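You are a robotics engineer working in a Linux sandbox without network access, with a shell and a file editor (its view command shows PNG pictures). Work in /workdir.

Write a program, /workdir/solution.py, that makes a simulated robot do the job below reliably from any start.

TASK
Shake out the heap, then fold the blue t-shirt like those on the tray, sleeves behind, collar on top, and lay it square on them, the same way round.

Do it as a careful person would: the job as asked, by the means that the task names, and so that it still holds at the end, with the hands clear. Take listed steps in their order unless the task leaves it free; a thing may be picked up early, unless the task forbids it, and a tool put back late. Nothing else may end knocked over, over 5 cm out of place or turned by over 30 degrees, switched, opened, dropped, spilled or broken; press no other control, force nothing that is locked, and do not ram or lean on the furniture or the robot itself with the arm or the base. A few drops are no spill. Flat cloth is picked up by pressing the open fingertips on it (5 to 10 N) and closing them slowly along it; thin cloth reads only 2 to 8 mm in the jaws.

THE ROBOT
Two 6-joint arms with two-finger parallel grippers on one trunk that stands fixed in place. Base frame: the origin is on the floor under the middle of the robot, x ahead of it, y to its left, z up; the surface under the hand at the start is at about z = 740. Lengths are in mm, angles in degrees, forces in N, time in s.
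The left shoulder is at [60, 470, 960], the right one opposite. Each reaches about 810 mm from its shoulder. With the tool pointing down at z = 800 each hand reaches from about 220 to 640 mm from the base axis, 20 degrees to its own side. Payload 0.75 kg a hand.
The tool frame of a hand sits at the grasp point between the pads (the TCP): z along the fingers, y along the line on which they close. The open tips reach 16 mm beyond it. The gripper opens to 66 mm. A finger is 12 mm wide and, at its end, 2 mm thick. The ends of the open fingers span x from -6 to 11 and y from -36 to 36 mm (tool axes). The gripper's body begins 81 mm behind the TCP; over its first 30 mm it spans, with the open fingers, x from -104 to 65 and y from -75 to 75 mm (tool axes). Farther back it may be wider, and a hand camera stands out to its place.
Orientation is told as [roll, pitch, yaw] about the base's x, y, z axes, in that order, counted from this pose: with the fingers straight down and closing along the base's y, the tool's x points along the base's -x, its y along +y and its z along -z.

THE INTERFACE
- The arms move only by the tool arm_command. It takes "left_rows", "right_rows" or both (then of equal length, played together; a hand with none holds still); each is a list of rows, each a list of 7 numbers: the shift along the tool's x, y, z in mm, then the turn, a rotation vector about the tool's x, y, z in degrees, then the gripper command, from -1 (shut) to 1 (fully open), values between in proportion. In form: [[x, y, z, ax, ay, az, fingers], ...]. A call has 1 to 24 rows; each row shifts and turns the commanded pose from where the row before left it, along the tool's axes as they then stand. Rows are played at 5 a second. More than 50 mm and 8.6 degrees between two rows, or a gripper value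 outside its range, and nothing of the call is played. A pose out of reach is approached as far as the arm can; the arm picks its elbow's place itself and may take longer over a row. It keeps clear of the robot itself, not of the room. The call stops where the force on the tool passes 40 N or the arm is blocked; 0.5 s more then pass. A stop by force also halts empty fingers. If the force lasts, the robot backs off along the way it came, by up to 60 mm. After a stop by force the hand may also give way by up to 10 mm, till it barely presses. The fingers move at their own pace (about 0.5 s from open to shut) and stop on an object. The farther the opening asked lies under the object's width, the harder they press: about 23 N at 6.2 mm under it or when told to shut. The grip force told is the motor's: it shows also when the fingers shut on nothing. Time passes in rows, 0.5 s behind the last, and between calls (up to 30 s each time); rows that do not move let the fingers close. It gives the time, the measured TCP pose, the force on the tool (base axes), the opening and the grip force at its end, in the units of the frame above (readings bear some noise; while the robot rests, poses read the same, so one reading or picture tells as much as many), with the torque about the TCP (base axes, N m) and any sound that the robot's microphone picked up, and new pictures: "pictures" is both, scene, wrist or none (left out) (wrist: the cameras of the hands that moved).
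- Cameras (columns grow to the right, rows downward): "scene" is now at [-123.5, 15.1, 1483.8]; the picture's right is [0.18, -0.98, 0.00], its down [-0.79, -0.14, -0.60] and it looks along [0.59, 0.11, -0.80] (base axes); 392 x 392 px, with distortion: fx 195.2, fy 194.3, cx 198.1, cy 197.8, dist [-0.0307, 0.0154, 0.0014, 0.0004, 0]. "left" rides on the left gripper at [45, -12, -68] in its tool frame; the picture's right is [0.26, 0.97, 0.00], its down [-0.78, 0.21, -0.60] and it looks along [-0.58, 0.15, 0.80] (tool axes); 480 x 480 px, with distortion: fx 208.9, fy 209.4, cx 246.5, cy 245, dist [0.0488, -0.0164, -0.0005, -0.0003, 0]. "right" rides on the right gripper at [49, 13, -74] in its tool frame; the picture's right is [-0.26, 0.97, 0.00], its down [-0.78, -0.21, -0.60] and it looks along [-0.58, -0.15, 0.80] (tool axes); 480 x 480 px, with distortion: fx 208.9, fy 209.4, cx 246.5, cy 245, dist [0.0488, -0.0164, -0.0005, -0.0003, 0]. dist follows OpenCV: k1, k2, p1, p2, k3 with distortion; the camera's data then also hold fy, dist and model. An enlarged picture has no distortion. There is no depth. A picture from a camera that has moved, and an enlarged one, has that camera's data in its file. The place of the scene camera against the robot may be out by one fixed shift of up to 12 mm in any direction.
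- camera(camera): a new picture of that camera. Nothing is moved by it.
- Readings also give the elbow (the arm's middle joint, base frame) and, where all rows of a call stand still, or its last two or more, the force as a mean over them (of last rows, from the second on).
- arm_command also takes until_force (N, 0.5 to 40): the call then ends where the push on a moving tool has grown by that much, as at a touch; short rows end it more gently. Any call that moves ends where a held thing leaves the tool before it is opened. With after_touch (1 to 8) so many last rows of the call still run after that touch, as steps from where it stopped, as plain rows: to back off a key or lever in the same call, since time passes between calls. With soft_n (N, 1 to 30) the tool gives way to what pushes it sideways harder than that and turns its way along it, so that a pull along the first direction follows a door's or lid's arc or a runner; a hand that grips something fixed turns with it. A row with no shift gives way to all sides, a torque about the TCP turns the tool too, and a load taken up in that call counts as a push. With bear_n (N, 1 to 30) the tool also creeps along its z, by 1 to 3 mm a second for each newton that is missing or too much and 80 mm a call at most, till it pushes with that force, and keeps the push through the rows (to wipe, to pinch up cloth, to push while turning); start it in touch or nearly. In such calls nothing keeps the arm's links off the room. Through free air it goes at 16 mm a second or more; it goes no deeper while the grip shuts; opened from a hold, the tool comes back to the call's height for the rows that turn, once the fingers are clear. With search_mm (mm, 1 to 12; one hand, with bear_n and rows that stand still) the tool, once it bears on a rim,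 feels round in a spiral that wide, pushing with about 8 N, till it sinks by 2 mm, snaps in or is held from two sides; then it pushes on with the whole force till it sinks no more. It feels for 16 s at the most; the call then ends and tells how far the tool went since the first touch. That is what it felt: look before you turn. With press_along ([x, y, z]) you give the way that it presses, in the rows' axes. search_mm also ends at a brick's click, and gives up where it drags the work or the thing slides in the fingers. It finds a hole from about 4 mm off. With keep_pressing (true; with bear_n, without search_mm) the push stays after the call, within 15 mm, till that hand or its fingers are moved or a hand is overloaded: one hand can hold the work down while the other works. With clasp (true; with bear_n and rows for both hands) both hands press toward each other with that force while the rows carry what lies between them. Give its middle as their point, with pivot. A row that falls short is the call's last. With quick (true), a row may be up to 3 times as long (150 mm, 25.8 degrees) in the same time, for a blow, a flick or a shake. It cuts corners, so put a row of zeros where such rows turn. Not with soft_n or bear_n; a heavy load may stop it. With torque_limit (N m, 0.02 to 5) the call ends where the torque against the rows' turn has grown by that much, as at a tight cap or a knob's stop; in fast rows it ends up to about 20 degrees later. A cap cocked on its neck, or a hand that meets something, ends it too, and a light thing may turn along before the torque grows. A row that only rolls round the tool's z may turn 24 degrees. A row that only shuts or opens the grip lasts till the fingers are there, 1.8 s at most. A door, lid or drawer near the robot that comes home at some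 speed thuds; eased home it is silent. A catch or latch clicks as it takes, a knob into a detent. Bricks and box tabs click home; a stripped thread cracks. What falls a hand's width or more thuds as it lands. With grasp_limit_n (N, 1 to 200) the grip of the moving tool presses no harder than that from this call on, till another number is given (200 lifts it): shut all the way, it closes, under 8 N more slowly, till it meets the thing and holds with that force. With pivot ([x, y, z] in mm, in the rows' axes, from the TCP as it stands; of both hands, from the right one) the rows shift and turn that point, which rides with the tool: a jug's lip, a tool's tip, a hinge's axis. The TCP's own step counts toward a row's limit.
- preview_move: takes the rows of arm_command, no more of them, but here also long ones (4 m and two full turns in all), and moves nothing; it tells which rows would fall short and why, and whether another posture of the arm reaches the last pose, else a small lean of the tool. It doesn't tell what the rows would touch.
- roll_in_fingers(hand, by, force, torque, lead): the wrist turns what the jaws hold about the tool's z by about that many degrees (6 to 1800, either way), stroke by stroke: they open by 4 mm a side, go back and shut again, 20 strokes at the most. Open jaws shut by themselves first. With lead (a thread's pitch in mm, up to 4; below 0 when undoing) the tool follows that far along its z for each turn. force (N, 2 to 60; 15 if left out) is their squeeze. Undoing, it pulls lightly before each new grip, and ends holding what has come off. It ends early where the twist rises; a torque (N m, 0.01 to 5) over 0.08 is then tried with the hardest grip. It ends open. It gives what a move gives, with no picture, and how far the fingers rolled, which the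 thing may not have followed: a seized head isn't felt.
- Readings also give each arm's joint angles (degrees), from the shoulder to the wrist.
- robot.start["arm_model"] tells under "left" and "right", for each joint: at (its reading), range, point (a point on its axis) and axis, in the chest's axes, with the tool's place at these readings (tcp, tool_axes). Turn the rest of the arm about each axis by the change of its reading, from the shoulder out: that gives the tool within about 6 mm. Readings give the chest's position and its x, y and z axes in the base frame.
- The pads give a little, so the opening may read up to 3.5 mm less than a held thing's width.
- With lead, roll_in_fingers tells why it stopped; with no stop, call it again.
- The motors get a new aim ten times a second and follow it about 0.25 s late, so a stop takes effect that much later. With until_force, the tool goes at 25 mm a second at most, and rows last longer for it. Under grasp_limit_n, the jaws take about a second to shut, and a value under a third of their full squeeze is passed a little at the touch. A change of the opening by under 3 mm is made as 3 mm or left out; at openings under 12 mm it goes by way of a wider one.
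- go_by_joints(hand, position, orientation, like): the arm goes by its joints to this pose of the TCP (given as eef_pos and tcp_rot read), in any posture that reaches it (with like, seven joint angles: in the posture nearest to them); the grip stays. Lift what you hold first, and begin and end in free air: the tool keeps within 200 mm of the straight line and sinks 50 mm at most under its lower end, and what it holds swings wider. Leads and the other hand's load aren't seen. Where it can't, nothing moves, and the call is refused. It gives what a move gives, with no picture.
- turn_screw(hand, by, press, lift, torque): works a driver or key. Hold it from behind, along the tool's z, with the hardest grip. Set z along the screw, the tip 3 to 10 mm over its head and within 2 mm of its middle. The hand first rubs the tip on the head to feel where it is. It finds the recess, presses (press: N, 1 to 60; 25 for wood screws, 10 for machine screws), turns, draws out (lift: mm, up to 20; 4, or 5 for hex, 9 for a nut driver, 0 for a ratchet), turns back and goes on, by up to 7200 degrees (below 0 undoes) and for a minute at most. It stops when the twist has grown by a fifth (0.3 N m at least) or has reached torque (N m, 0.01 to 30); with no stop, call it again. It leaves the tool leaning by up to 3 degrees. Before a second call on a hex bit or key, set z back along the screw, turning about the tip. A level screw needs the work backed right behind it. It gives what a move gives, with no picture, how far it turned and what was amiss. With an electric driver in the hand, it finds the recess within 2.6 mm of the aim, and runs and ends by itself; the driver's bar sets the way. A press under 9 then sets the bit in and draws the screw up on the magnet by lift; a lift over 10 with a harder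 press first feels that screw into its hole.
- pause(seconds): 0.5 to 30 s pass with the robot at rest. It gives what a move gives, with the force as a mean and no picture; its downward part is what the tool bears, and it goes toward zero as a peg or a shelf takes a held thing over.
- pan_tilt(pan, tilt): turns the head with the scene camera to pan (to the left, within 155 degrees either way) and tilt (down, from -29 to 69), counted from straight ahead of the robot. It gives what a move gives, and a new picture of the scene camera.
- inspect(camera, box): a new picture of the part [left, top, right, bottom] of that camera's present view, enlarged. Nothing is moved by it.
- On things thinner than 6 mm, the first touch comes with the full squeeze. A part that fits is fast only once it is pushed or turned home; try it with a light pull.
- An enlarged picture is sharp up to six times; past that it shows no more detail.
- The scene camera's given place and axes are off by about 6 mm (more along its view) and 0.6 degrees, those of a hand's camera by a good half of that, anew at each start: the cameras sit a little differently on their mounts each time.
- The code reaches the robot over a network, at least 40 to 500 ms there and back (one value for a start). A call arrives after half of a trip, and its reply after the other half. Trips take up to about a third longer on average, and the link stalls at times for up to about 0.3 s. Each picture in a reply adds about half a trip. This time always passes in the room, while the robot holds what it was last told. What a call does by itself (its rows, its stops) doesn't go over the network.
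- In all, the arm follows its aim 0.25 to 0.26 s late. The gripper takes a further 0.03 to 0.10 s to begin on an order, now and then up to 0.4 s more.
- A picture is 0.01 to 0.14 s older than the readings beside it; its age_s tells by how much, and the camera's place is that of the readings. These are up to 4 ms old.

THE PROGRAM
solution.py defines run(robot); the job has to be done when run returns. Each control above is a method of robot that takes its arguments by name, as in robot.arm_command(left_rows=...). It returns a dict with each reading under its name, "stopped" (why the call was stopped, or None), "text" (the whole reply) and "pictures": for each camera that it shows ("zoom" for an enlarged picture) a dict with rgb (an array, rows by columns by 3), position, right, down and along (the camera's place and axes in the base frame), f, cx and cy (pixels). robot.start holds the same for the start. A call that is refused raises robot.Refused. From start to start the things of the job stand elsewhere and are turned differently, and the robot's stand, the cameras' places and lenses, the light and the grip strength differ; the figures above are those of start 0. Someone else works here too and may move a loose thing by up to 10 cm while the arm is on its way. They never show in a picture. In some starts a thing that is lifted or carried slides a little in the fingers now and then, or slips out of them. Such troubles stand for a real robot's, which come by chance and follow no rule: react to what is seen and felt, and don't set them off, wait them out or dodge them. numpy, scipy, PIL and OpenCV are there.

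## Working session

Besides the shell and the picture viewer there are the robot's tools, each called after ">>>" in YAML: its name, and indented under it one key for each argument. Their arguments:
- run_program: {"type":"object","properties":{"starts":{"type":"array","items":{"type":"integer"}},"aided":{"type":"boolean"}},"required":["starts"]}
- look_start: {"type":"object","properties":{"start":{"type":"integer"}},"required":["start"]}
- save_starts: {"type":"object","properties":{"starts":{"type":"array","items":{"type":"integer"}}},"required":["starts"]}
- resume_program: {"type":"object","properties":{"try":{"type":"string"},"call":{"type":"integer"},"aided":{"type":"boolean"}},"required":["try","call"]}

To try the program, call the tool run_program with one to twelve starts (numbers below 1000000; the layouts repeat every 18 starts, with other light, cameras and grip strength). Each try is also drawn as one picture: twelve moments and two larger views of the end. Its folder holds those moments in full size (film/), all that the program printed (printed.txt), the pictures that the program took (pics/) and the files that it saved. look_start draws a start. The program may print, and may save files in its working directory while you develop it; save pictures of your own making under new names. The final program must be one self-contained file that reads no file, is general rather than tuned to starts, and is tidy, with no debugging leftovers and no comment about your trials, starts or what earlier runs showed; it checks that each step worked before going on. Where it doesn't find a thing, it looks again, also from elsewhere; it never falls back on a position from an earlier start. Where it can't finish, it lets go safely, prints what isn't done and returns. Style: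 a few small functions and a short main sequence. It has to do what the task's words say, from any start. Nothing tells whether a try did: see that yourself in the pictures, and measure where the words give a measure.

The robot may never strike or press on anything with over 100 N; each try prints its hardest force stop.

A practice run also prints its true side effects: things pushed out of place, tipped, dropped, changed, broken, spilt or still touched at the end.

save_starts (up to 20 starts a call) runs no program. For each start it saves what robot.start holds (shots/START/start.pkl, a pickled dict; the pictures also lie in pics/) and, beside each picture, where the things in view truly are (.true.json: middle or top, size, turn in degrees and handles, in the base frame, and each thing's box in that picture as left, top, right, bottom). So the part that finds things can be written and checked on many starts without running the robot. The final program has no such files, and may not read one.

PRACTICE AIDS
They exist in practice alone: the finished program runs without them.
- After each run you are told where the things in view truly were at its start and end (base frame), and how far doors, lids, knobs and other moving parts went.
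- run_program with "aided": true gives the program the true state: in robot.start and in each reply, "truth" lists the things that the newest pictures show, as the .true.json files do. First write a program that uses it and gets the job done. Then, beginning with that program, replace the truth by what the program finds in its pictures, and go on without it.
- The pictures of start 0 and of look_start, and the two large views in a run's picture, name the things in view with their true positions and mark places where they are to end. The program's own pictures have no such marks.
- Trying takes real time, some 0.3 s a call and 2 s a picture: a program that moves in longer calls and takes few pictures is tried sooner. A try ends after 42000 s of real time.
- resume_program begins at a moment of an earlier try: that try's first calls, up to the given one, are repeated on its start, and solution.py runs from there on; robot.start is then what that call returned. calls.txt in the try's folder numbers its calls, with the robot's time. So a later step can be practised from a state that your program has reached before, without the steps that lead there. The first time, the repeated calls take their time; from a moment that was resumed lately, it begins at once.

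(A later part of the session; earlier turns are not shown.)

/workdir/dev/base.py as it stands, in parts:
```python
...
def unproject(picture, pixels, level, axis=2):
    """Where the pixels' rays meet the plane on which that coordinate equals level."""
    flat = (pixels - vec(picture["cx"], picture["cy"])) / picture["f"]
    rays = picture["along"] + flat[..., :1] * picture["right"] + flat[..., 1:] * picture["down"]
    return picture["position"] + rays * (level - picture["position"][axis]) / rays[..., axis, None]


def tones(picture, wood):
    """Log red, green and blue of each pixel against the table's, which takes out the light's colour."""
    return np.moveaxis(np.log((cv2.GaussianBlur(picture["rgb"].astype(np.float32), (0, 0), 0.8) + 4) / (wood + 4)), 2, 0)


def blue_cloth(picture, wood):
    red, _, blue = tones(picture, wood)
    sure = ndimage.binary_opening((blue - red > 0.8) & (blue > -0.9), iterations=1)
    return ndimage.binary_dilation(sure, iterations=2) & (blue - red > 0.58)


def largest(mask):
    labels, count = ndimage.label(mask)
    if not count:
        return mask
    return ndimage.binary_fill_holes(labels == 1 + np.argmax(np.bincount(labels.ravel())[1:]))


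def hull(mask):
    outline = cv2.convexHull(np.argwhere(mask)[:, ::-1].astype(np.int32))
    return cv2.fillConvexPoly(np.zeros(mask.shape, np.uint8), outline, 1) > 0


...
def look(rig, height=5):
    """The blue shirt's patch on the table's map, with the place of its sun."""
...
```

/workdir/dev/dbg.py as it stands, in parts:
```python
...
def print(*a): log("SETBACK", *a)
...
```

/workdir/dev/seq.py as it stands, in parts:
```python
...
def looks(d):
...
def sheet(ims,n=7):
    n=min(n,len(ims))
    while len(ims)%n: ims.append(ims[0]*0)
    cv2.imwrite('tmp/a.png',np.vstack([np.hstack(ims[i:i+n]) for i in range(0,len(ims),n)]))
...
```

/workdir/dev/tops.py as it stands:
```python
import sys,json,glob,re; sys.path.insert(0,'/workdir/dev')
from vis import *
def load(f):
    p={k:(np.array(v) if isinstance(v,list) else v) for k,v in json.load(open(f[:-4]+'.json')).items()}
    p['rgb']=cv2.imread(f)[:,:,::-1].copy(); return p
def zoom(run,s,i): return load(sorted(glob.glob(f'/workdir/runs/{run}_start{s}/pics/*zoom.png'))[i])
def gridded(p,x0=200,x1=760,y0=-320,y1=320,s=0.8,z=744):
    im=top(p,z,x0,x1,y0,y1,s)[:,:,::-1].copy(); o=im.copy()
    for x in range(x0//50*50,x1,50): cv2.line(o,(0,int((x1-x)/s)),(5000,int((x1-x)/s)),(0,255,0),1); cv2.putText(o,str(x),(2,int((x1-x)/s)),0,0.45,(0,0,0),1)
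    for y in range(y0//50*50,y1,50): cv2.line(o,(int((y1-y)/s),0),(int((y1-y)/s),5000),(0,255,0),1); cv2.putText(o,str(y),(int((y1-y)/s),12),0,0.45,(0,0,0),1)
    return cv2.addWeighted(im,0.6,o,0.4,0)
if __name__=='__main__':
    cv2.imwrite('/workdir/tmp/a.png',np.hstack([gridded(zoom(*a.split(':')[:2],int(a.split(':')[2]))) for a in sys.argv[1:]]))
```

```bash
cd /workdir && cat dev/steps.py
```

```text
# ---------------------------------------------------------------- the tray

COLLAR_END, LEFT_SIDE = vec(133, 0), vec(0, 111)    # where the tray's rim is taken
RELIEF = 4.0                                        # the hand aims this much higher, so that the tray turns easily


def rim_pose(tray, spot, height, outward=0.0):
    """The right hand astride the tray's rim, leaning away from the pile."""
    out = tray.angle + heading(spot)
    tilt = Rotation.from_rotvec(22 * vec(*toward(out + 90), 0), degrees=True).as_matrix()
    tip = above(tray.place(spot) + (outward + 0.4 * max(height - 12, 0)) * toward(out), height)
    return tip, tilt @ tool(tray.angle + 90 - heading(spot))


def rim_in_reach(tray, spot):
    tip, axes = rim_pose(tray, spot, 5)
    return eased("right", tip, axes)[:, 2] @ axes[:, 2] > np.cos(np.radians(10))


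def shunts(start, end, spot):
    """The tray's poses from start to end. It turns more easily while it slides, so it goes to and fro as it turns."""
    turn = abs(end[2] - start[2]) * (spot is COLLAR_END)
    way = np.linspace(start, end, 2 * int(turn / 18) + 3)[1:]
    for pose in way[::2]:
        ahead = min(6 * turn, 55) * vec(*toward(pose[2]), 0)
        pose += ahead if rim_in_reach(Frame(*pose + ahead), spot) else -ahead
    return way


def close_to(a, b, distance, angle):
    return np.linalg.norm(a.origin - b.origin) < distance and abs(wrap(a.angle - b.angle)) < angle


def clear_of_deck(tray):
    """The tray's place, a little farther out where a higher pile would touch the robot's deck."""
    return Frame(*tray.pose + (np.clip(DECK_X + 10 - tray.place(TRAY_RIM)[:, 0].min(), 0, 24), 0, 0))


class Tray:
    """The tray with the pile, which the right hand slides to where both hands reach it, and back."""

    def __init__(self, rig):
        self.rig = rig
        self.frame = self.home = None
        self.away = False
        self.insets = [3, -1, 6]    # how far inside the rim's edge to aim; after a miss, the next

    def locate(self):
        """Look where the tray stands. Where it is first seen, or where someone else has put it, is its place."""
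        before, self.frame = self.frame, find_tray(self.rig, self.frame)
        if before is None or not (self.away or close_to(self.frame, before, 15, 6)):
            self.home = clear_of_deck(self.frame)
        return self.frame

    def take_rim(self, spot):
        """Pinch the rim without touching the pile. Gives the offset from the seen rim to the fingertips."""
        rig, tray = self.rig, self.frame
        rim = Frame(*tray.place(spot), tray.angle + heading(spot))
        rig.move({"right": (*rim_pose(tray, spot, 150, -15), 28)}, speed=400, quick=True)
        rig.move({"right": rim_pose(tray, spot, 70, 15)}, rest=2)
        outward = find_rim(rig, rim)
        if not close_to(self.locate(), tray, 20, 8):
            raise Setback("the tray has been moved")
        rig.move({"right": rim_pose(tray, spot, 55, outward)}, {"right": rim_pose(tray, spot, 30, outward)}, speed=80, rest=2)
        low, axes = rim_pose(tray, spot, 10, find_rim(rig, rim) - self.insets[0])
        lag = rig.tip("right") - rig.measured("right")[0]
        rig.move({"right": (low + lag * (1, 1, 0), axes)}, speed=50)
        rig.set_jaws(["right"], [28] * 5, bear_n=5)
        if rig.tip("right")[2] < TABLE + 20:
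            self.away = True
            rig.set_jaws(["right"], [0])
        if not 4 < rig.opening("right") < 10:
            self.insets = np.roll(self.insets, -1)
            raise Setback("the fingers missed the tray's rim")
        return rig.tip("right") + vec(0, 0, RELIEF) - rim_pose(tray, spot, 0)[0]

    def steer(self, goal, spot, distance, angle):
        way = shunts(self.frame.pose, goal.pose, spot)
        offset = self.take_rim(spot)
        for _ in range(3):
            poses = [rim_pose(Frame(*pose), spot, 0) for pose in way]
            try:
                self.rig.move(*[{"right": (tip + offset, axes)} for tip, axes in poses], speed=90)
            finally:
                self.frame = Frame(*way[np.argmin([np.linalg.norm(tip + offset - self.rig.tip("right")) +
                                                   100 * np.linalg.norm(axes - self.rig.aim["right"][1]) for tip, axes in poses])])
            twisted = self.rig.opening("right") > 11
            if close_to(self.locate(), goal, distance, angle) or twisted:
                return
            way = shunts(way[-1], way[-1] + np.clip(goal.pose - self.frame.pose, (-30, -30, -12), (30, 30, 12)), spot)

    def slide(self, goal, spot, distance, angle):
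        """Try to bring the tray within distance and angle of goal."""
        for _ in range(5):
            if close_to(self.locate(), goal, distance, angle):
                return
            try:
                self.steer(goal, spot, distance / 2, angle / 2)
            except Setback as setback:
                print("Trying again:", setback)
            let_go(self.rig, ["right"], np.clip(self.rig.opening("right") + 10, 16, 28))

    def confirm(self, goal, distance, angle):
        if not close_to(self.locate(), goal, distance, angle):
            raise Stuck("the tray could not be slid into place")

    def near_home(self):
        """The place nearest to the tray's own where the hand has room at the collar end."""
        places = (Frame(*self.home.pose + (-back, back / 3, 0)) for back in range(0, 400, 10))
        return next((place for place in places if rim_in_reach(place, COLLAR_END)), self.home)

    def fetch(self):
        if not rim_in_reach(self.locate(), COLLAR_END):
            self.slide(Frame(*self.near_home().pose - (30, 0, 0)), LEFT_SIDE, 25, 20)
        self.slide(TRAY_PLACE, COLLAR_END, 22, 8)
        self.confirm(TRAY_PLACE, 35, 13)

    def put_back(self):
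        if self.away:
            self.slide(self.near_home(), COLLAR_END, 17, 12)
            self.confirm(self.near_home(), 70, 30)
            self.slide(self.home, LEFT_SIDE, 22, 15)
            self.confirm(self.home, 35, 24)
            self.away = False
        return True


# ---------------------------------------------------------------- the steps

AHEAD = Frame(0, 15, 0)             # along which the shirt is shaken out and spread
ASIDE = Frame(440, -30, -85)        # where the hem is laid down for the hands to change corners
HALF_PLACE = Frame(433, 222, -72)   # where the fold across the shirt is laid down
TRAY_PLACE = Frame(475, -200, -72)  # where both hands reach the pile
ALONE = {"left": Frame(310, 330, -52), "right": Frame(590, 0, 141)}    # where one hand lays the shirt down
UPPER_HALF = PILE_LENGTH + 2        # from the fold across the shirt to its collar
NECK_DIP = 10.0                     # from the collar's tips to its back
LOOSE, FLAT = 18.0, 10.0            # how high the folded shirt's edges stand before and after patting
SPREAD = vec(4, 5)                  # by which patting spreads it toward the collar and to the left
BULGE = 8.0                         # by which the thick sides of a folded shirt seem to stand out


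def corner_grips(rig, shirt, chance):
    """Where to pinch two sharp corners: far apart but not diagonally, and off the line that was held last."""
    def doubt(point, cover):
        turned_away = unit(point - shirt.inside(point, 35)) @ unit(point - rig.head["position"][:2])
        return 400 * max(cover, 0.32) + 90 * max(turned_away, 0) ** 2 + chance * np.random.random()

    def merit(a, b):
        apart = np.linalg.norm(a - b)
        fresh = np.linalg.norm(np.linspace(*rig.last_held) - np.array([[a], [b]]), axis=-1).min(1).max()
        like_hem = fresh > 100 and 235 < apart < 335 and np.all(np.abs(shirt.depth(np.linspace(a, b)) - 12) < 20)
        return min(apart, 350, 1250 - 2 * apart) + 0.6 * min(a[1] - b[1], 250) + min(fresh, 250) + 220 * like_hem

    corners = [(shirt.inside(point, 28), doubt(point, cover)) for point, cover in shirt.corners()]
    pairs = [(merit(a, b) - da - db, a, b) for (a, da), (b, db) in itertools.permutations(corners, 2) if a[1] > b[1] - 60]
    for _, *points in sorted(pairs, key=lambda pair: -pair[0]):
        spots = {hand: (point, bearing(hand, point) + 90) for hand, point in zip(HANDS, points)}
        if choose_stances(spots):
            return spots
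    raise Setback("no two corners of the t-shirt are in reach")


def lay_by_corners(rig, spots):
    """Take the heap by two far corners, shake it out and lay it down toward the robot."""
    pinch(rig, spots, jaws=50)
    hold = Hold(rig)
    hold.go(hold.start, (10, 120))
    hold.gap, hold.stance = np.clip(hold.gap, 290, 500), {"left": (-70, 0), "right": (70, 0)}
    hold.go(AHEAD, (520, 420))
    hold.stretch(AHEAD, 520, 420, 560)
    hold.shake(AHEAD, 520, 420)
    hold.go(AHEAD, (690, 400), speed=300, quick=True)
    hold.go(AHEAD, (690, 350), (350, 25), (300, 10), speed=200)
    let_go(rig)


def hem_grips(shirt, hem, side):
    """Where to pinch the hem's corners, the left hand on that side (1 or -1) of the hem's frame."""
    spots = {}
    for hand in HANDS:
        t = side * SIDE[hand]
        corner = shirt.rim[np.argmin(np.linalg.norm(shirt.rim - hem.at(-15, t * (HALF_WIDTH + 15)), axis=1))]
        spots[hand] = (corner + vec(15, -12 * t) @ hem.axes, hem.angle + 90 - 25 * SIDE[hand])
    return spots if spots["left"][0][1] - spots["right"][0][1] > -90 and choose_stances(spots) else None


def lift_by_hem(rig, spots):
    pinch(rig, spots, jaws=46)
    hold = Hold(rig)
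    hold.gap = min(hold.gap, 293)
    if abs(hold.start.angle) > 45:
        hold.go(Frame(480, 15, hold.start.angle * 0.7), (0, 130))
    hold.stance = {"left": (-25, 15), "right": (25, 15)}
    hold.go(AHEAD, (500, 200), (480, 520))
    hold.shake(AHEAD, 480, 520)
    return hold


def lay_by_hem(rig, spots):
    """Take the shirt by its hem, shake it and spread it with the collar away from the robot."""
    hold = lift_by_hem(rig, spots)
    hold.go(AHEAD, (725, 490), speed=300, quick=True, rest=2)
    hold.go(AHEAD, (735, 430), (715, 370), (660, 300), (360, 28), (279, 10), speed=200)
    let_go(rig)


def turn_over(rig, spots):
    """Lay the shirt down sideways by its hem, change corners between the hands, and spread it other side up."""
    hold = lift_by_hem(rig, spots)
    hold.go(Frame(470, 80, ASIDE.angle / 2), (0, 500))
    hold.stance = {"left": (30, 10), "right": (90, 0)}
    hold.go(ASIDE, (-245, 480), (-275, 400), rest=2)
    hold.go(ASIDE, (-290, 320), (-40, 28), (0, 10), speed=200)
    let_go(rig)
    spots = hem_grips(look(rig), Frame(*ASIDE.origin, ASIDE.angle + 180), 1)
    if spots:
        lay_by_hem(rig, spots)


def waist_grips(shirt, hem):
    """Where to pinch both sides of the spread shirt for the fold across it."""
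    s = collar_at(shirt, hem) - UPPER_HALF
    right, left = sides_at(shirt, hem, s - 35)
    return {"left": (hem.at(s, left - 18), hem.angle), "right": (hem.at(s, right + 18), hem.angle)}


def fold_in_half(rig, spots):
    """Lift the spread shirt by both sides and lay its upper half down on its lower half."""
    pinch(rig, spots)
    hold = Hold(rig)
    hold.gap += 8
    hold.go(hold.start, (30, 120))
    midway = Frame(510, 10, HALF_PLACE.angle / 2)
    hold.go(midway, (0, 310))
    hold.shake(midway, 0, 330)
    hold.go(HALF_PLACE, (240, 300), (265, 270), speed=150, rest=2)
    hold.go(HALF_PLACE, (265, 220), (35, 25), (0, 10), speed=180)
    let_go(rig)


def lift_by_side(rig, shirt, fold):
    """Lift all layers of the halved shirt along the line of its right side fold."""
    top = collar_at(shirt, fold)
    spots = {"left": (fold.at(17, -103), fold.angle + 90, 40), "right": (fold.at(max(top - 62, 165), -104), fold.angle + 90, -18)}
    pinch(rig, spots, jaws=56, wanted=5.4)
    hold = Hold(rig)
    hold.gap += 8
    hold.go(hold.start, (35, 130))
    return hold, fold.local(hold.start.origin)[0] - top / 2


def lay_on_pile(hold, pile, shift, skew, farther, turn):
    """Let the hanging left side down on the pile, then draw the front back over it and over the right side."""
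    back = Frame(*pile.at(shift, -PILE_WIDTH / 2), pile.angle + 94)
    across = Frame(*back.at(farther, -skew - 3.7 * turn), back.angle + turn)
    top = PILE_HEIGHT
    hold.go(across, (45, top + 370), speed=180, rest=3)
    hold.learn_sag()
    hold.go(across, (50, top + 327), (215, top + 160), speed=130)
    hold.learn_sag()
    hold.go(back, (125, top + 130, 12), (80, top + 70, 24), (35, top + 24, 30), speed=110)
    hold.learn_sag()
    hold.go(back, (11, top + 14, 30), speed=60)
    return back


def pat_flat(rig, pile):
    """Press the folds down with the open fingertips, from the middle outward."""
    def over(spot, height):
        return {"right": (above(pile.at(*spot), PILE_HEIGHT + height), tool(pile.angle + 90), 36)}

    spots = [(s * way - 8, t) for t, way in ((-22, 1), (25, -1), (72, 1), (-70, -1)) for s in (-72, 0, 72)]
    rig.move(over(spots[0], 130), speed=400, quick=True)
    with contextlib.suppress(Setback):
        rig.move(*[over(spot, height) for spot in spots for height in (65, 25, 6, 6, 6, 75)], speed=180)
    let_go(rig, ["right"], 36)


def misfit(shirt, pile):
    """How far the shirt lies beyond the one below it: at its left corner, at its neck, and along its left side."""
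    s, t = pile.local(shirt.cells).T
    corner = -s[t > PILE_WIDTH / 2 - 25].min(initial=0) - PILE_LENGTH / 2
    neck = s[np.abs(t) < 20].max(initial=0) - (PILE_LENGTH / 2 - NECK_DIP)
    return corner, neck, vec(*[sides_at(shirt, pile, s)[1] for s in range(-90, 51, 35)]) - PILE_WIDTH / 2 - BULGE


def creased_area(shirt, pile):
    s, t = pile.local(shirt.creases).T
    return np.sum((t > 45) & (np.abs(s + 10) < 55)) * MAP_CELL ** 2


def fold_onto_pile(rig, tray):
    """Fold both sides behind the halved shirt while laying it on the pile, and lift it again if it lies askew."""
    tray.fetch()
    place, pile = tray.frame, find_pile(rig, tray.frame)
    shirt = look(rig, 8)
    if not lies_halved(shirt):
        raise Setback("the t-shirt has been moved")
    hold, off_middle = lift_by_side(rig, shirt, find_half_fold(shirt))
    aim = vec(off_middle + 4, 17, -4, 0)
    for allowed, creases in ((10, 60), (12, 60), (15, 200), (20, np.inf)):
        hold.go(hold.start, (70, 420))
        hold.shake(hold.start, 70, 420)
        back = lay_on_pile(hold, pile, *aim)
        shirt = look_at_pile(rig, pile, LOOSE)
        corner, neck, left = misfit(shirt, Frame(*pile.place(-SPREAD), pile.angle))
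        if not close_to(tray.locate(), place, 18, 6):
            break
        if max(abs(corner), abs(neck), *np.abs(left), np.ptp(left) - 2) < allowed and creased_area(shirt, pile) < creases:
            let_go(rig, jaws=20)
            pat_flat(rig, pile)
            return pile
        aim += np.clip([-0.5 * neck, 0.7 * corner + 0.35 * neck, -left.mean(), 0.3 * (left[0] - left[-1] + 5)],
                       (-15, -20, -25, -6), (15, 20, 25, 6))
        hold.go(back, (60, PILE_HEIGHT + 110, 15), (110, PILE_HEIGHT + 230), (50, PILE_HEIGHT + 390))
    raise Setback("the t-shirt does not come to lie square on the pile")


def lies_square(rig, pile):
    """Whether the shirt lies front up on the pile, with its print in the middle and its edges on the pile's."""
    shirt = look_at_pile(rig, pile, FLAT)
    corner, neck, left = misfit(shirt, pile)
    cells = pile.local(shirt.cells)
    beyond = np.abs([cells.min(0) + BULGE, cells.max(0) - (0, BULGE)]) - (PILE_LENGTH / 2, PILE_WIDTH / 2)
    return shirt.sun is not None and np.abs([corner, neck, *left, *beyond.ravel(), pile.local(shirt.sun)[1]]).max() < 25


def covers_pile(rig, tray):
    return np.linalg.norm(look_at_pile(rig, tray, FLAT).centre - tray.origin) < 40


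def take_off(rig, shirt, tray):
    """Pinch a shirt that lies askew on the tray, clear of the pile's edges."""
    beyond = np.max(np.abs(tray.local(shirt.cells)) - (PILE_LENGTH / 2, PILE_WIDTH / 2), 1)
    best = np.argmax(np.minimum(np.abs(beyond - 10), 2 * shirt.depth(shirt.cells)))
    spot = shirt.cells[best]
    pinch(rig, {"left" if spot[1] > 0 else "right": (spot,)}, level=(PILE_HEIGHT + 10) * (beyond[best] < 0))


def put_down(rig):
    """Shake out whatever cloth a hand still holds, lay it at length on the table, and clear the hands."""
    held = sorted((hand for hand in rig.stance if rig.jaws[hand] < 1 and rig.opening(hand) > 0.6), key=rig.opening)[-1:]
    empty = [hand for hand in HANDS if hand not in held and rig.jaws[hand] < 66]
    if empty:
        let_go(rig, empty)
    if held:
        hand, hold = held[0], Hold(rig)
        hold.go(hold.start, (0, max(380, rig.tip(hand)[2] - TABLE)))
        hold.stance = {hand: (-45 * SIDE[hand] - ALONE[hand].angle, 0)}
        hold.go(ALONE[hand], (250, 560))
        hold.shake(ALONE[hand], 250, 560)
        hold.go(ALONE[hand], (350, 500), (350, 430), (40, 30), (0, 12))
        rig.last_held = np.zeros((2, 2))
        let_go(rig, held)


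def lies_halved(shirt):
    if shirt.sun is None:
        return False
    fold = find_half_fold(shirt)
    across = fold.local(shirt.cells)[:, 1]
    sleeves_out = min(across.max(), -across.min()) > HALF_WIDTH + 13
    right_length = abs(collar_at(shirt, fold) - UPPER_HALF) < 20
    return sleeves_out and right_length and match(shirt, fold, HEM) > 0.6 and close_to(fold, HALF_PLACE, 120, 25)


def shows_hem(shirt, hem):
    return min(match(shirt, hem, HEM, 13), match(shirt, hem, SIDES, 13)) > 0.52 and collar_at(shirt, hem) > 262


def lies_spread(shirt, hem):
    """Whether the shirt lies open and front up, with its hem toward the robot."""
    even = shirt.sun is not None and abs(hem.local(shirt.sun)[1]) < 20
    return even and shirt.area > 120000 and abs(wrap(hem.angle)) < 25 and collar_at(shirt, hem) > 375


def choose_step(rig, shirt, history):
    """The step that suits how the shirt lies on the table, and where to pinch for it."""
    hem = find_hem(shirt)
    front = -1 if shirt.sun is None else 1
    if shows_hem(shirt, hem):
        if lies_spread(shirt, hem):
            return fold_in_half, waist_grips(shirt, hem)
        front_up, back_up = hem_grips(shirt, hem, front), hem_grips(shirt, hem, -front)
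        if back_up and not front_up and collar_at(shirt, hem) > 375:
            return turn_over, back_up
        if (front_up or back_up) and history[-2:] != [lay_by_hem] * 2:
            return lay_by_hem, front_up or back_up
    return lay_by_corners, corner_grips(rig, shirt, min(15 * len(history), 120))


def next_step(rig, tray, history):
    """Look how the shirt lies and do what comes next. True once it lies square on the pile."""
    shirt = look(rig)
    if lies_halved(shirt):
        return lies_square(rig, fold_onto_pile(rig, tray))
    if np.all(np.abs(tray.locate().local(shirt.cells)) < (125, 100), 1).sum() > 500:
        take_off(rig, shirt, tray.frame)
    elif tray.away:
        tray.put_back()
    else:
        step, spots = choose_step(rig, shirt, history)
        history.append(step)
        step(rig, spots)
    return False


def persist(rig, step, tries):
    """Repeat a step, each time with free hands and the head aimed, until it gives True."""
    for _ in range(tries):
        try:
            put_down(rig)
            if rig.head is None:
                calibrate(rig)
            if step():
                return True
        except Stuck as stuck:
            print("Giving up:", stuck)
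            break
        except (Setback, rig.robot.Refused) as setback:
            print("Trying again:", setback)
            if isinstance(setback, Unseen):
                rig.head = None
    return False


def run(robot):
    rig = Rig(robot)
    tray, history = Tray(rig), []
    folded = persist(rig, lambda: next_step(rig, tray, history), 40)
    if not persist(rig, tray.put_back, 3):
        print("Not done: the tray is not back in its place.")
    if not (folded and persist(rig, lambda: covers_pile(rig, tray.frame), 1)):
        print("Not done: the blue t-shirt does not lie folded on the pile.")
```

```bash
cd /workdir && sed -n 205,305p dev/base.py; ls dev; ls shots | head -80; ls runs | tail -30
```

```text
def row(a, b):
    """The row that leads from pose a to pose b."""
    shift = a[1].T @ (b[0] - a[0] - FINGERTIP * (b[1][:, 2] - a[1][:, 2]))
    turn = Rotation.from_matrix(a[1].T @ b[1]).as_rotvec(degrees=True)
    return [*shift.tolist(), *turn.tolist(), float(b[2]) / 33 - 1]


def row_size(a, b):
    """The step from pose a to pose b, as a share of what one row may hold."""
    step = row(a, b)
    return max(np.linalg.norm(step[:3]) / 49.5, np.linalg.norm(step[3:6]) / 8.5)


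# ---------------------------------------------------------------- pictures

def project(picture, points):
    rays = points - picture["position"]
    flat = np.stack([rays @ picture["right"], rays @ picture["down"]], -1) / (rays @ picture["along"])[..., None]
    return vec(picture["cx"], picture["cy"]) + picture["f"] * flat


def unproject(picture, pixels, level, axis=2):
    """Where the pixels' rays meet the plane on which that coordinate equals level."""
    flat = (pixels - vec(picture["cx"], picture["cy"])) / picture["f"]
    rays = picture["along"] + flat[..., :1] * picture["right"] + flat[..., 1:] * picture["down"]
    return picture["position"] + rays * (level - picture["position"][axis]) / rays[..., axis, None]


def tones(picture, wood):
    """Log red, green and blue of each pixel against the table's, which takes out the light's colour."""
    return np.moveaxis(np.log((cv2.GaussianBlur(picture["rgb"].astype(np.float32), (0, 0), 0.8) + 4) / (wood + 4)), 2, 0)


def blue_cloth(picture, wood):
    red, _, blue = tones(picture, wood)
    sure = ndimage.binary_opening((blue - red > 0.8) & (blue > -0.9), iterations=1)
    return ndimage.binary_dilation(sure, iterations=2) & (blue - red > 0.58)


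def largest(mask):
    labels, count = ndimage.label(mask)
    if not count:
        return mask
    return ndimage.binary_fill_holes(labels == 1 + np.argmax(np.bincount(labels.ravel())[1:]))


def hull(mask):
    outline = cv2.convexHull(np.argwhere(mask)[:, ::-1].astype(np.int32))
    return cv2.fillConvexPoly(np.zeros(mask.shape, np.uint8), outline, 1) > 0


def from_above(picture, mask, height):
    """A mask of the picture, laid out on the table's map at that height."""
    pixels = project(picture, np.dstack([MAP, np.full(MAP_SHAPE, TABLE + height)])).astype(np.float32)
    return cv2.remap(mask.astype(np.float32), pixels[..., 0], pixels[..., 1], cv2.INTER_LINEAR) > 0.5


class Frame:
    """Flat coordinates: s along a heading from an origin, t to the left of it."""

    def __init__(self, x, y, angle):
        self.origin, self.angle, self.pose = vec(x, y), angle, vec(x, y, angle)
        self.axes = np.array([toward(angle), toward(angle + 90)])

    def at(self, s, t):
        return self.origin + vec(s, t) @ self.axes

    def place(self, points):
        return self.origin + points @ self.axes

    def local(self, points):
        return (points - self.origin) @ self.axes.T


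class Patch:
    """A region of the table's map."""

    def __init__(self, mask):
        self.cells = np.argwhere(mask) * MAP_CELL + MAP_CORNER
        self.area = len(self.cells) * MAP_CELL ** 2
        self.centre = self.cells.mean(0)
        rim = max(cv2.findContours(mask.astype(np.uint8), cv2.RETR_EXTERNAL, cv2.CHAIN_APPROX_NONE)[0], key=len)
        self.rim = rim[:, 0, ::-1] * MAP_CELL + MAP_CORNER
        inner, outer = (cv2.distanceTransform(m.astype(np.uint8), cv2.DIST_L2, 5) for m in (mask, ~mask))
        self.depths = (inner - outer) * MAP_CELL

    def depth(self, points):
        """How far inside the region the points lie; below 0 outside."""
        return ndimage.map_coordinates(self.depths, ((np.atleast_2d(points) - MAP_CORNER) / MAP_CELL).T, order=1, mode="nearest")

    def inside(self, point, radius):
        """The middle of what lies within radius of a point of the rim."""
        return self.cells[np.linalg.norm(self.cells - point, axis=1) < radius].mean(0)

    def corners(self):
        """The rim's outward corners, each with the share of its surroundings that the region covers."""
        before, after = unit(np.roll(self.rim, 9, 0) - self.rim), unit(np.roll(self.rim, -9, 0) - self.rim)
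        sharp = np.degrees(np.arccos(np.clip(-np.sum(before * after, 1), -1, 1)))
        sharp[self.depth(self.rim + 8 * unit(before + after)) < 0] = 0
ana_cal.py
base.py
base_013.py
base_017.py
base_019.py
base_026.py
base_027.py
base_028.py
base_029.py
base_035.py
base_037.py
bey.py
c1.py
dbg.py
dry.sh
e1.py
e10.py
e11.py
e12.py
e13.py
e14.py
e15.py
e16.py
e17.py
e17.tpl
e18.py
e18.tpl
e2.py
e20.py
e21.py
e3.py
e4.py
e5.py
e6.py
e7.py
e8.py
e9.py
fake.py
fault.py
fin.py
fin2.py
fin3.py
final_037.py
go.sh
grid.py
half.py
heapv.py
hem.py
hv.py
lg.sh
lib.py
limit.py
meas.py
mk17.sh
notch.py
ov.py
reg.py
rims.py
rimz.py
seq.py
shear.py
sheet.py
show17.sh
spread.py
st.sh
steps.py
steps_017.py
steps_019.py
steps_026.py
steps_027.py
steps_028.py
steps_029.py
steps_035.py
steps_037.py
sub.py
sv.py
t_arr.py
t_corn.py
t_fit.py
t_heap.py
t_hem.py
t_pile.py
t_rim.py
t_sight.py
t_state.py
t_sun.py
t_tray.py
t_tray2.py
t_tray3.py
tl.py
topg.py
tops.py
tr.py
trays.py
true.py
tv.py
vis.py
0
1
10
11
12
13
14
15
16
17
2
200
201
202
203
204
205
206
207
208
209
210
211
212
213
214
215
216
217
218
219
3
4
5
6
7
8
9
035_start56
035_start57
035_start58
035_start59
035_start60
035_start61
035_start62
035_start63
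035_start64
035_start65
036_start16
036_start26
036_start41
036_start44
036_start54
036_start55
036_start58
036_start60
037_start66
037_start67
037_start68
037_start69
037_start70
037_start71
037_start72
037_start73
037_start74
037_start75
037_start76
037_start77
```

```bash
cd /workdir && cat dev/seq.py; cat dev/hv.py; cat dev/tv.py; cat dev/fin3.py; ls runs/037_start73 runs/037_start73/pics | head -40; ls shots/200 shots/200/pics
```

```text
"""seq.py RUNDIR slice [file]: top views of every look(), with the replayed decision"""
import sys,glob; sys.path.insert(0,'/workdir/dev')
exec(open(sys.argv[3]).read() if len(sys.argv)>3 else open('/workdir/dev/base.py').read()+open('/workdir/dev/steps.py').read())
from tops import load
class R: pass
def looks(d):
    key=lambda f:(len(f),f); head=load(sorted(glob.glob(d+'/pics/*scene.png'),key=key)[-1])
    spots=np.array([above(xy,0) for xy in itertools.product(range(300,700,20),range(-250,350,20))]); c,r=np.clip(np.round(project(head,spots)),0,391).astype(int).T; col=head['rgb'][r,c]
    rig=R(); rig.head=head; rig.last_held=np.zeros((2,2)); rig.wood=np.median(col[col[:,0]>=0.9*col[:,2]],0)
    for f in sorted(glob.glob(d+'/pics/*zoom.png'),key=key):
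        p=load(f)
        if p['position'][2]<1300: continue
        n=len(p['rgb']); mid=unproject(p,vec(n/2,n/2),745.); rad=n/2*((mid-p['position'])@head['along'])/p['f']
        if rad>300 and np.linalg.norm(mid[:2]-(480,40))<70:
            rig.zoom=lambda *a:p; yield f,p,rig
def tile(p,marks,text,k=3.2):
    X,Y=np.meshgrid(np.arange(820,180,-k),np.arange(420,-380,-k),indexing='ij'); px=project(p,np.dstack([X,Y,X*0+745])).astype(np.float32)
    im=cv2.remap(p['rgb'][:,:,::-1].copy(),px[...,0],px[...,1],cv2.INTER_LINEAR)
    for q,c in marks: cv2.circle(im,(int((420-q[1])/k),int((820-q[0])/k)),4,c,-1)
    cv2.putText(im,text,(3,14),0,0.5,(0,255,255),1); return im
def sheet(ims,n=7):
    n=min(n,len(ims))
    while len(ims)%n: ims.append(ims[0]*0)
    cv2.imwrite('tmp/a.png',np.vstack([np.hstack(ims[i:i+n]) for i in range(0,len(ims),n)]))
if __name__=='__main__':
    ims=[]; hist=[]
    for i,(f,p,rig) in enumerate(looks('runs/'+sys.argv[1])):
        sh=look(rig); marks=[]; name='?'
        try:
            step,sp=choose_step(rig,sh,hist); hist.append(step); name=step.__name__.split('_')[-1]
            if step is not lay_by_corners or i==0: marks=[(sp['left'][0],(0,0,255)),(sp['right'][0],(0,255,0))]
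        except Setback: pass
        ims.append(tile(p,marks,f'{i} #{f.split("/")[-1][:3]} {name}'))
    sheet(eval('ims[%s]'%sys.argv[2]))
import sys; A=sys.argv[1:]; sys.argv=sys.argv[:1]; sys.path.insert(0,'/workdir/dev')
from seq import *
ims=[]
for a in A:
  d,idx=a.split(':')
  for d in sorted(glob.glob('runs/'+d)):
    for i,(f,p,rig) in enumerate(looks(d)):
        if str(i) not in idx.split(','): continue
        sh=look(rig)
        if sh.sun is None: continue
        fold=find_half_fold(sh); t=fold.local(sh.cells)[:,1]
        print(d[5:],i,lies_halved(sh),fold.pose.round(),'match %.2f top %d sleeves %d %d'%(match(sh,fold,HEM),collar_at(sh,fold),t.min(),t.max()),np.round(sides_at(sh,fold,14)),fold.local(sh.sun).round(),sh.area)
        S,T=np.meshgrid(np.arange(270,-40,-1.6),np.arange(280,-280,-1.6),indexing='ij'); px=project(p,np.dstack([fold.place(np.dstack([S,T])),S*0+745])).astype(np.float32)
        im=cv2.remap(p['rgb'][:,:,::-1].copy(),px[...,0],px[...,1],cv2.INTER_LINEAR); cv2.putText(im,d[-2:]+f':{i}',(3,14),0,0.5,(0,255,255),1); ims.append(im)
sheet(ims,5)
import re,glob,sys; sys.path.insert(0,'dev')
from base import *
from tops import load
d='runs/037_start67'; key=lambda f:(len(f),f)
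head=load(sorted(glob.glob(d+'/pics/*scene.png'),key=key)[1])
spots=np.array([above(xy,0) for xy in itertools.product(range(300,700,20),range(-250,350,20))]); c,r=np.clip(np.round(project(head,spots)),0,391).astype(int).T; col=head['rgb'][r,c]; wood=np.median(col[col[:,0]>=0.9*col[:,2]],0); print(wood)
fs=sorted(glob.glob(d+'/pics/*zoom.png'),key=key); p=load(fs[3]); print(fs[:6])
r,g,b=tones(p,wood); c=project(p,vec(390,-445,787)).astype(int); sl=np.s_[c[1]-100:c[1]+100,c[0]-100:c[0]+100]
i=np.unravel_index(np.argmin((b-r)[sl][70:130,70:130]),(60,60)); print('sun',p['rgb'][sl][70:130,70:130][i],r[sl][70:130,70:130][i],(b-r)[sl][70:130,70:130][i],'max b-r',(b-r)[sl].max())
ims=[p['rgb'][:,:,::-1][sl],np.dstack([blue_cloth(p,wood),(b-r<-0.35),(b-r<-0.35)&(r>-0.2)])[sl].astype(np.uint8)*255]
cv2.imwrite('tmp/a.png',cv2.resize(np.hstack(ims),None,fx=2,fy=2))
"""fin3.py RUN [home]: packages measured from the saved pictures alone"""
import sys,glob; sys.path.insert(0,'/workdir/dev')
exec(open('/workdir/dev/final_037.py').read())
from tops import load
class R: pass
ims=[]
for d in sorted(glob.glob(f'runs/{sys.argv[1]}_start*'),key=lambda d:(len(d),d)):
    key=lambda f:(len(f),f); head=load(sorted(glob.glob(d+'/pics/*scene.png'),key=key)[-1])
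    spots=np.array([above(xy,0) for xy in itertools.product(range(300,700,20),range(-250,350,20))]); c,r=np.clip(np.round(project(head,spots)),0,391).astype(int).T; col=head['rgb'][r,c]
    rig=R(); rig.wood=np.median(col[col[:,0]>=0.9*col[:,2]],0); small=[]; prev=None
    for f in sorted(glob.glob(d+'/pics/*zoom.png'),key=key):
        p=load(f)
        if p['position'][2]<1300: continue
        n=len(p['rgb']); mid=unproject(p,vec(n/2,n/2),760.); rad=n/2*((mid-p['position'])@head['along'])/p['f']
        if 170<rad<275: small.append((p,prev))
        prev=p
    pile=None; lays=0
    for p,q in small[:-1]:
        rig.zoom=lambda *a:p
        if blue_cloth(p,rig.wood)[150:240,150:240].mean()<0.3:
            rig.zoom=lambda *a:q; tray=find_tray(rig,TRAY_PLACE); rig.zoom=lambda *a:p; pile=find_pile(rig,tray); lays=-1
        else: lays+=1
    if pile is None: print(d,'no pile'); continue
    pile=Frame(*pile.origin,pile.angle+2); sh=look_at_pile(rig,pile,FLAT); s,t=pile.local(sh.cells).T
    print(d.split('start')[1],'lays',lays,'fold %d (L%d R%d) tips %d | right %d left %d | size %dx%d | sun %d'%(s.min()+6,s[t>75].min()+6,s[t<-75].min()+6,s.max(),t.min()+9,t.max()-8,np.ptp(s)-6,np.ptp(t)-17,pile.local(sh.sun)[1]),'|',open(d+'/printed.txt').read().replace('\n','; ').replace('Trying again: ','')[:200])
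    S,T=np.meshgrid(np.arange(165,-165,-1.),np.arange(150,-150,-1.),indexing='ij'); px=project(p,np.dstack([pile.place(np.dstack([S,T])),S*0+799])).astype(np.float32)
    im=cv2.remap(p['rgb'][:,:,::-1].copy(),px[...,0],px[...,1],cv2.INTER_LINEAR); cv2.rectangle(im,(150-94,165-114),(150+94,165+114),(0,0,255),1)
    if len(sys.argv)>2: im=cv2.resize(small[-1][0]['rgb'][:,:,::-1],(300,300))
    cv2.putText(im,d.split('start')[1],(4,16),0,0.6,(0,255,255),2); ims.append(im)
n=min(6,len(ims))
while len(ims)%n: ims.append(ims[0]*0)
cv2.imwrite('tmp/a.png',np.vstack([np.hstack(ims[i:i+n]) for i in range(0,len(ims),n)]))
runs/037_start73:
calls.txt
film
film.png
pics
printed.txt
solution.py

runs/037_start73/pics:
000_left.json
000_left.png
000_right.json
000_right.png
000_scene.json
000_scene.png
001_scene.json
001_scene.png
003_zoom.json
003_zoom.png
004_zoom.json
004_zoom.png
007_zoom.json
007_zoom.png
008_zoom.json
008_zoom.png
033_zoom.json
033_zoom.png
034_zoom.json
034_zoom.png
051_zoom.json
051_zoom.png
052_zoom.json
052_zoom.png
070_zoom.json
070_zoom.png
071_zoom.json
071_zoom.png
089_zoom.json
089_zoom.png
090_zoom.json
shots/200:
pics
start.pkl

shots/200/pics:
000_left.json
000_left.png
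000_left.true.json
000_right.json
000_right.png
000_right.true.json
000_scene.json
000_scene.png
000_scene.true.json
```

```bash
cd /workdir && cat > dev/sunv.py <<'EOF'
import sys; A=sys.argv[1:]; sys.argv=sys.argv[:1]; sys.path.insert(0,'/workdir/dev')
from seq import *
ims=[]
for i,(f,p,rig) in enumerate(looks('runs/037_start73')):
    if i not in (2,3,10,11,17,18): continue
    sh=look(rig); print(i,f[-14:],rig.wood,sh.sun)
    r,g,b=tones(p,rig.wood)
    m=largest(blue_cloth(p,rig.wood)); c=np.argwhere(m).mean(0).astype(int)
    sl=np.s_[max(c[0]-90,0):max(c[0]-90,0)+180,max(c[1]-90,0):max(c[1]-90,0)+180]
    v=np.where(hull(m),b-r,9); j=np.unravel_index(v.argmin(),v.shape); print('  sun',p['rgb'][j],r[j],g[j],b[j],(b-r)[j])
    ims.append(cv2.resize(np.vstack([p['rgb'][:,:,::-1][sl],np.dstack([blue_cloth(p,rig.wood),(b-r<-0.35),(b-r<-0.35)&(r>-0.2)])[sl].astype(np.uint8)*255]),None,fx=1.5,fy=1.5))
sheet(ims,6)
EOF
rm -f tmp/a.png; python3 dev/sunv.py
```

```text
2 s/051_zoom.png [228. 185. 135.] [540.39520958   9.07784431]
  sun [251 222  98] 0.09876641459277113 0.1815807602521286 -0.30206021848410164 -0.4008266330768728
3 s/070_zoom.png [228. 185. 135.] None
  sun [255 228 103] 0.10685188358960448 0.20360907460138705 -0.2533551727915531 -0.3602070563811576
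10 s/186_zoom.png [228. 185. 135.] [535.49494949   3.86868687]
  sun [253 214  93] 0.10334659142696591 0.14571197538680455 -0.33230713892019165 -0.43565373034715754
11 s/202_zoom.png [228. 185. 135.] None
  sun [255 227 103] 0.10866465600845532 0.2027992424268091 -0.2536466988071163 -0.36231135481557164
17 s/302_zoom.png [228. 185. 135.] [525.97701149  16.12643678]
  sun [253 221  97] 0.10562564143122864 0.17805644261134002 -0.30926837560227494 -0.4148940170335036
18 s/317_zoom.png [228. 185. 135.] None
  sun [28 19  8] -1.9560375843609223 -2.0580014342962802 -2.319131665290072 -0.36309408092914963
```

View /workdir/tmp/a.png

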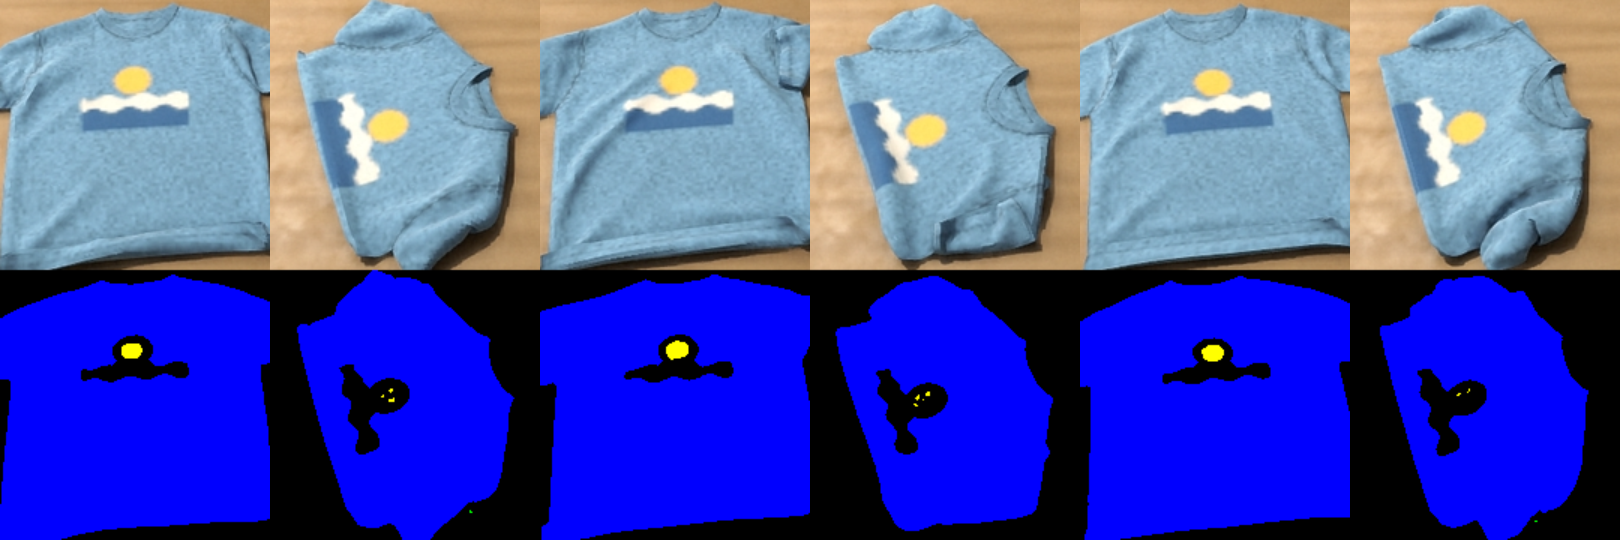

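```bash
cd /workdir && cat > dev/suns.py <<'EOF'
import sys; A=sys.argv[1:]; sys.argv=sys.argv[:1]; sys.path.insert(0,'/workdir/dev')
from seq import *
from multiprocessing import Pool
def one(d):
    suns=[];woods=[];cl=[];gs=[]; rig=None
    for i,(f,p,rig) in enumerate(looks(d)):
        if i>8: break
        r,g,b=tones(p,rig.wood)
        m=largest(blue_cloth(p,rig.wood)); 
        if m.sum()<1000: continue
        cl.append(np.percentile((b-r)[ndimage.binary_erosion(blue_cloth(p,rig.wood)&m,iterations=2)],[5,50]))
        s=largest(ndimage.binary_opening(m&(g-b>0.12)&(g>-0.3),iterations=2))
        if s.sum()>150:
            s=ndimage.binary_erosion(s,iterations=2); suns.append(np.median((g-b)[s])); gs.append(np.median(g[s]))
        xy=unproject(p,np.dstack(np.indices(m.shape)[::-1]).astype(float),740.)
        tab=(xy[...,0]>300)&(xy[...,0]<740)&(xy[...,1]>-230)&(xy[...,1]<400)&~ndimage.binary_dilation(hull(m))&(g>-0.3)
        woods.append(ndimage.grey_erosion(np.where(tab,g-b,-1),5).max())
    if not suns: return None
    return d[5:],rig.wood.astype(int),min(suns),min(gs),max(woods),np.min(cl,0)
ds=[d for r in ('026','027','029','035','037') for d in sorted(glob.glob(f'runs/{r}_start*'))]
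res=[x for x in Pool(6).map(one,ds) if x]
for x in sorted(res,key=lambda x:x[2]): print(x[0],x[1],'sun %.2f g %.2f wood %.2f cloth'%x[2:5],x[5].round(2))
EOF
python3 dev/suns.py
```

```text
029_start36 [188 160 116] sun 0.43 g 0.17 wood 0.54 cloth [0.89 0.95]
037_start73 [228 185 135] sun 0.44 g 0.19 wood 0.11 cloth [0.84 0.9 ]
035_start65 [211 180 146] sun 0.45 g 0.15 wood 0.50 cloth [0.82 0.9 ]
037_start75 [201 169 124] sun 0.46 g 0.26 wood 0.52 cloth [0.83 0.94]
035_start64 [198 170 129] sun 0.47 g 0.25 wood 0.53 cloth [0.87 0.95]
029_start51 [233 206 167] sun 0.47 g 0.13 wood 0.48 cloth [0.85 0.94]
037_start76 [160 142 102] sun 0.48 g 0.33 wood 0.51 cloth [0.91 1.  ]
029_start48 [230 190 142] sun 0.48 g 0.15 wood 0.54 cloth [0.87 0.94]
035_start57 [219 187 147] sun 0.48 g 0.21 wood 0.49 cloth [0.87 0.95]
027_start32 [166 145 112] sun 0.49 g 0.18 wood 0.50 cloth [0.88 1.  ]
037_start70 [177 149 110] sun 0.49 g 0.20 wood 0.52 cloth [0.9  0.98]
029_start38 [215 190 146] sun 0.49 g 0.13 wood 0.56 cloth [0.85 0.92]
035_start58 [222 192 139] sun 0.49 g 0.18 wood 0.51 cloth [0.89 0.96]
026_start14 [166 165 133] sun 0.49 g 0.22 wood 0.50 cloth [0.92 1.  ]
026_start7 [191 164 120] sun 0.50 g 0.19 wood 0.52 cloth [0.9  0.97]
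029_start44 [202 168 124] sun 0.50 g 0.25 wood 0.51 cloth [0.88 0.97]
027_start21 [173 154 125] sun 0.50 g 0.21 wood 0.51 cloth [0.9  0.99]
027_start22 [166 146 106] sun 0.50 g 0.22 wood 0.51 cloth [0.93 1.01]
029_start43 [185 157 115] sun 0.50 g 0.16 wood 0.52 cloth [0.92 0.99]
037_start77 [170 144 110] sun 0.50 g 0.22 wood 0.52 cloth [0.89 1.  ]
037_start68 [162 138  99] sun 0.50 g 0.22 wood 0.52 cloth [0.91 1.01]
027_start24 [189 163 127] sun 0.50 g 0.23 wood 0.53 cloth [0.89 0.97]
037_start71 [166 146 115] sun 0.51 g 0.23 wood 0.53 cloth [0.89 0.97]
026_start15 [184 164 133] sun 0.51 g 0.23 wood 0.53 cloth [0.87 0.96]
027_start26 [162 135  96] sun 0.51 g 0.19 wood 0.52 cloth [0.91 0.99]
035_start62 [174 149 105] sun 0.51 g 0.18 wood 0.51 cloth [0.91 1.  ]
026_start4 [189 155 111] sun 0.51 g 0.11 wood 0.52 cloth [0.91 1.  ]
027_start28 [187 156 115] sun 0.51 g 0.16 wood 0.52 cloth [0.89 0.97]
029_start47 [164 138 104] sun 0.51 g 0.27 wood 0.54 cloth [0.86 0.96]
035_start59 [180 155 118] sun 0.51 g 0.19 wood 0.53 cloth [0.9  0.98]
027_start18 [176 140 104] sun 0.51 g 0.17 wood 0.53 cloth [0.91 0.97]
029_start37 [187 156 112] sun 0.51 g 0.09 wood 0.54 cloth [0.84 0.94]
026_start13 [194 160 121] sun 0.51 g 0.20 wood 0.55 cloth [0.89 0.96]
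026_start16 [177 143 104] sun 0.51 g 0.22 wood 0.51 cloth [0.91 0.98]
037_start66 [189 166 140] sun 0.51 g 0.14 wood 0.53 cloth [0.87 0.95]
026_start11 [188 157 115] sun 0.52 g 0.20 wood 0.53 cloth [0.9  0.96]
027_start23 [163 136 102] sun 0.52 g 0.30 wood 0.53 cloth [0.89 0.98]
029_start53 [172 147 112] sun 0.52 g 0.18 wood 0.52 cloth [0.9  0.97]
026_start12 [176 151 115] sun 0.52 g 0.15 wood 0.53 cloth [0.92 0.98]
027_start35 [181 149 106] sun 0.52 g 0.11 wood 0.54 cloth [0.87 0.97]
035_start61 [177 153 115] sun 0.52 g 0.11 wood 0.52 cloth [0.91 0.99]
027_start27 [167 143 106] sun 0.52 g 0.17 wood 0.55 cloth [0.89 0.97]
037_start74 [203 177 138] sun 0.52 g 0.10 wood 0.55 cloth [0.85 0.91]
029_start52 [168 133  97] sun 0.52 g 0.22 wood 0.53 cloth [0.9 1. ]
027_start31 [182 154 112] sun 0.52 g 0.14 wood 0.56 cloth [0.87 0.97]
035_start60 [159 137 104] sun 0.53 g 0.19 wood 0.55 cloth [0.88 0.97]
026_start0 [168 142 105] sun 0.53 g -0.15 wood 0.06 cloth [0.9  0.98]
035_start54 [151 128  96] sun 0.53 g 0.18 wood 0.54 cloth [0.91 0.98]
026_start9 [199 163 120] sun 0.53 g 0.17 wood 0.54 cloth [0.9  0.96]
037_start69 [211 180 138] sun 0.53 g 0.15 wood 0.54 cloth [0.84 0.94]
035_start63 [223 183 138] sun 0.53 g 0.17 wood 0.54 cloth [0.89 0.94]
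029_start41 [157 134 105] sun 0.53 g 0.07 wood 0.54 cloth [0.91 0.99]
029_start45 [175 154 123] sun 0.53 g 0.19 wood 0.56 cloth [0.87 0.95]
037_start72 [193 156 114] sun 0.54 g 0.10 wood 0.54 cloth [0.89 0.96]
035_start56 [182 159 121] sun 0.54 g 0.11 wood 0.55 cloth [0.91 0.96]
026_start1 [185 153 111] sun 0.55 g 0.02 wood 0.57 cloth [0.85 0.94]
027_start19 [190 163 125] sun 0.55 g 0.12 wood 0.57 cloth [0.85 0.95]
026_start2 [178 146 109] sun 0.56 g 0.19 wood 0.57 cloth [0.88 0.94]
035_start55 [160 140 110] sun 0.56 g 0.15 wood 0.57 cloth [0.9  0.96]
```

>>> save_starts:
  starts: [220,221,222,223,224,225,226,227,228,229,230,231,232,233,234,235,236,237,238,239]

```text
shots/220: start.pkl, pics/000_scene.true.json, pics/000_right.true.json, pics/000_left.true.json
shots/221: start.pkl, pics/000_scene.true.json, pics/000_right.true.json, pics/000_left.true.json
shots/222: start.pkl, pics/000_scene.true.json, pics/000_right.true.json, pics/000_left.true.json
shots/223: start.pkl, pics/000_scene.true.json, pics/000_right.true.json, pics/000_left.true.json
shots/224: start.pkl, pics/000_scene.true.json, pics/000_right.true.json, pics/000_left.true.json
shots/225: start.pkl, pics/000_scene.true.json, pics/000_right.true.json, pics/000_left.true.json
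shots/226: start.pkl, pics/000_scene.true.json, pics/000_right.true.json, pics/000_left.true.json
shots/227: start.pkl, pics/000_scene.true.json, pics/000_right.true.json, pics/000_left.true.json
shots/228: start.pkl, pics/000_scene.true.json, pics/000_right.true.json, pics/000_left.true.json
shots/229: start.pkl, pics/000_scene.true.json, pics/000_right.true.json, pics/000_left.true.json
shots/230: start.pkl, pics/000_scene.true.json, pics/000_right.true.json, pics/000_left.true.json
shots/231: start.pkl, pics/000_scene.true.json, pics/000_right.true.json, pics/000_left.true.json
shots/232: start.pkl, pics/000_scene.true.json, pics/000_right.true.json, pics/000_left.true.json
shots/233: start.pkl, pics/000_scene.true.json, pics/000_right.true.json, pics/000_left.true.json
shots/234: start.pkl, pics/000_scene.true.json, pics/000_right.true.json, pics/000_left.true.json
shots/235: start.pkl, pics/000_scene.true.json, pics/000_right.true.json, pics/000_left.true.json
shots/236: start.pkl, pics/000_scene.true.json, pics/000_right.true.json, pics/000_left.true.json
shots/237: start.pkl, pics/000_scene.true.json, pics/000_right.true.json, pics/000_left.true.json
shots/238: start.pkl, pics/000_scene.true.json, pics/000_right.true.json, pics/000_left.true.json
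shots/239: start.pkl, pics/000_scene.true.json, pics/000_right.true.json, pics/000_left.true.json
```

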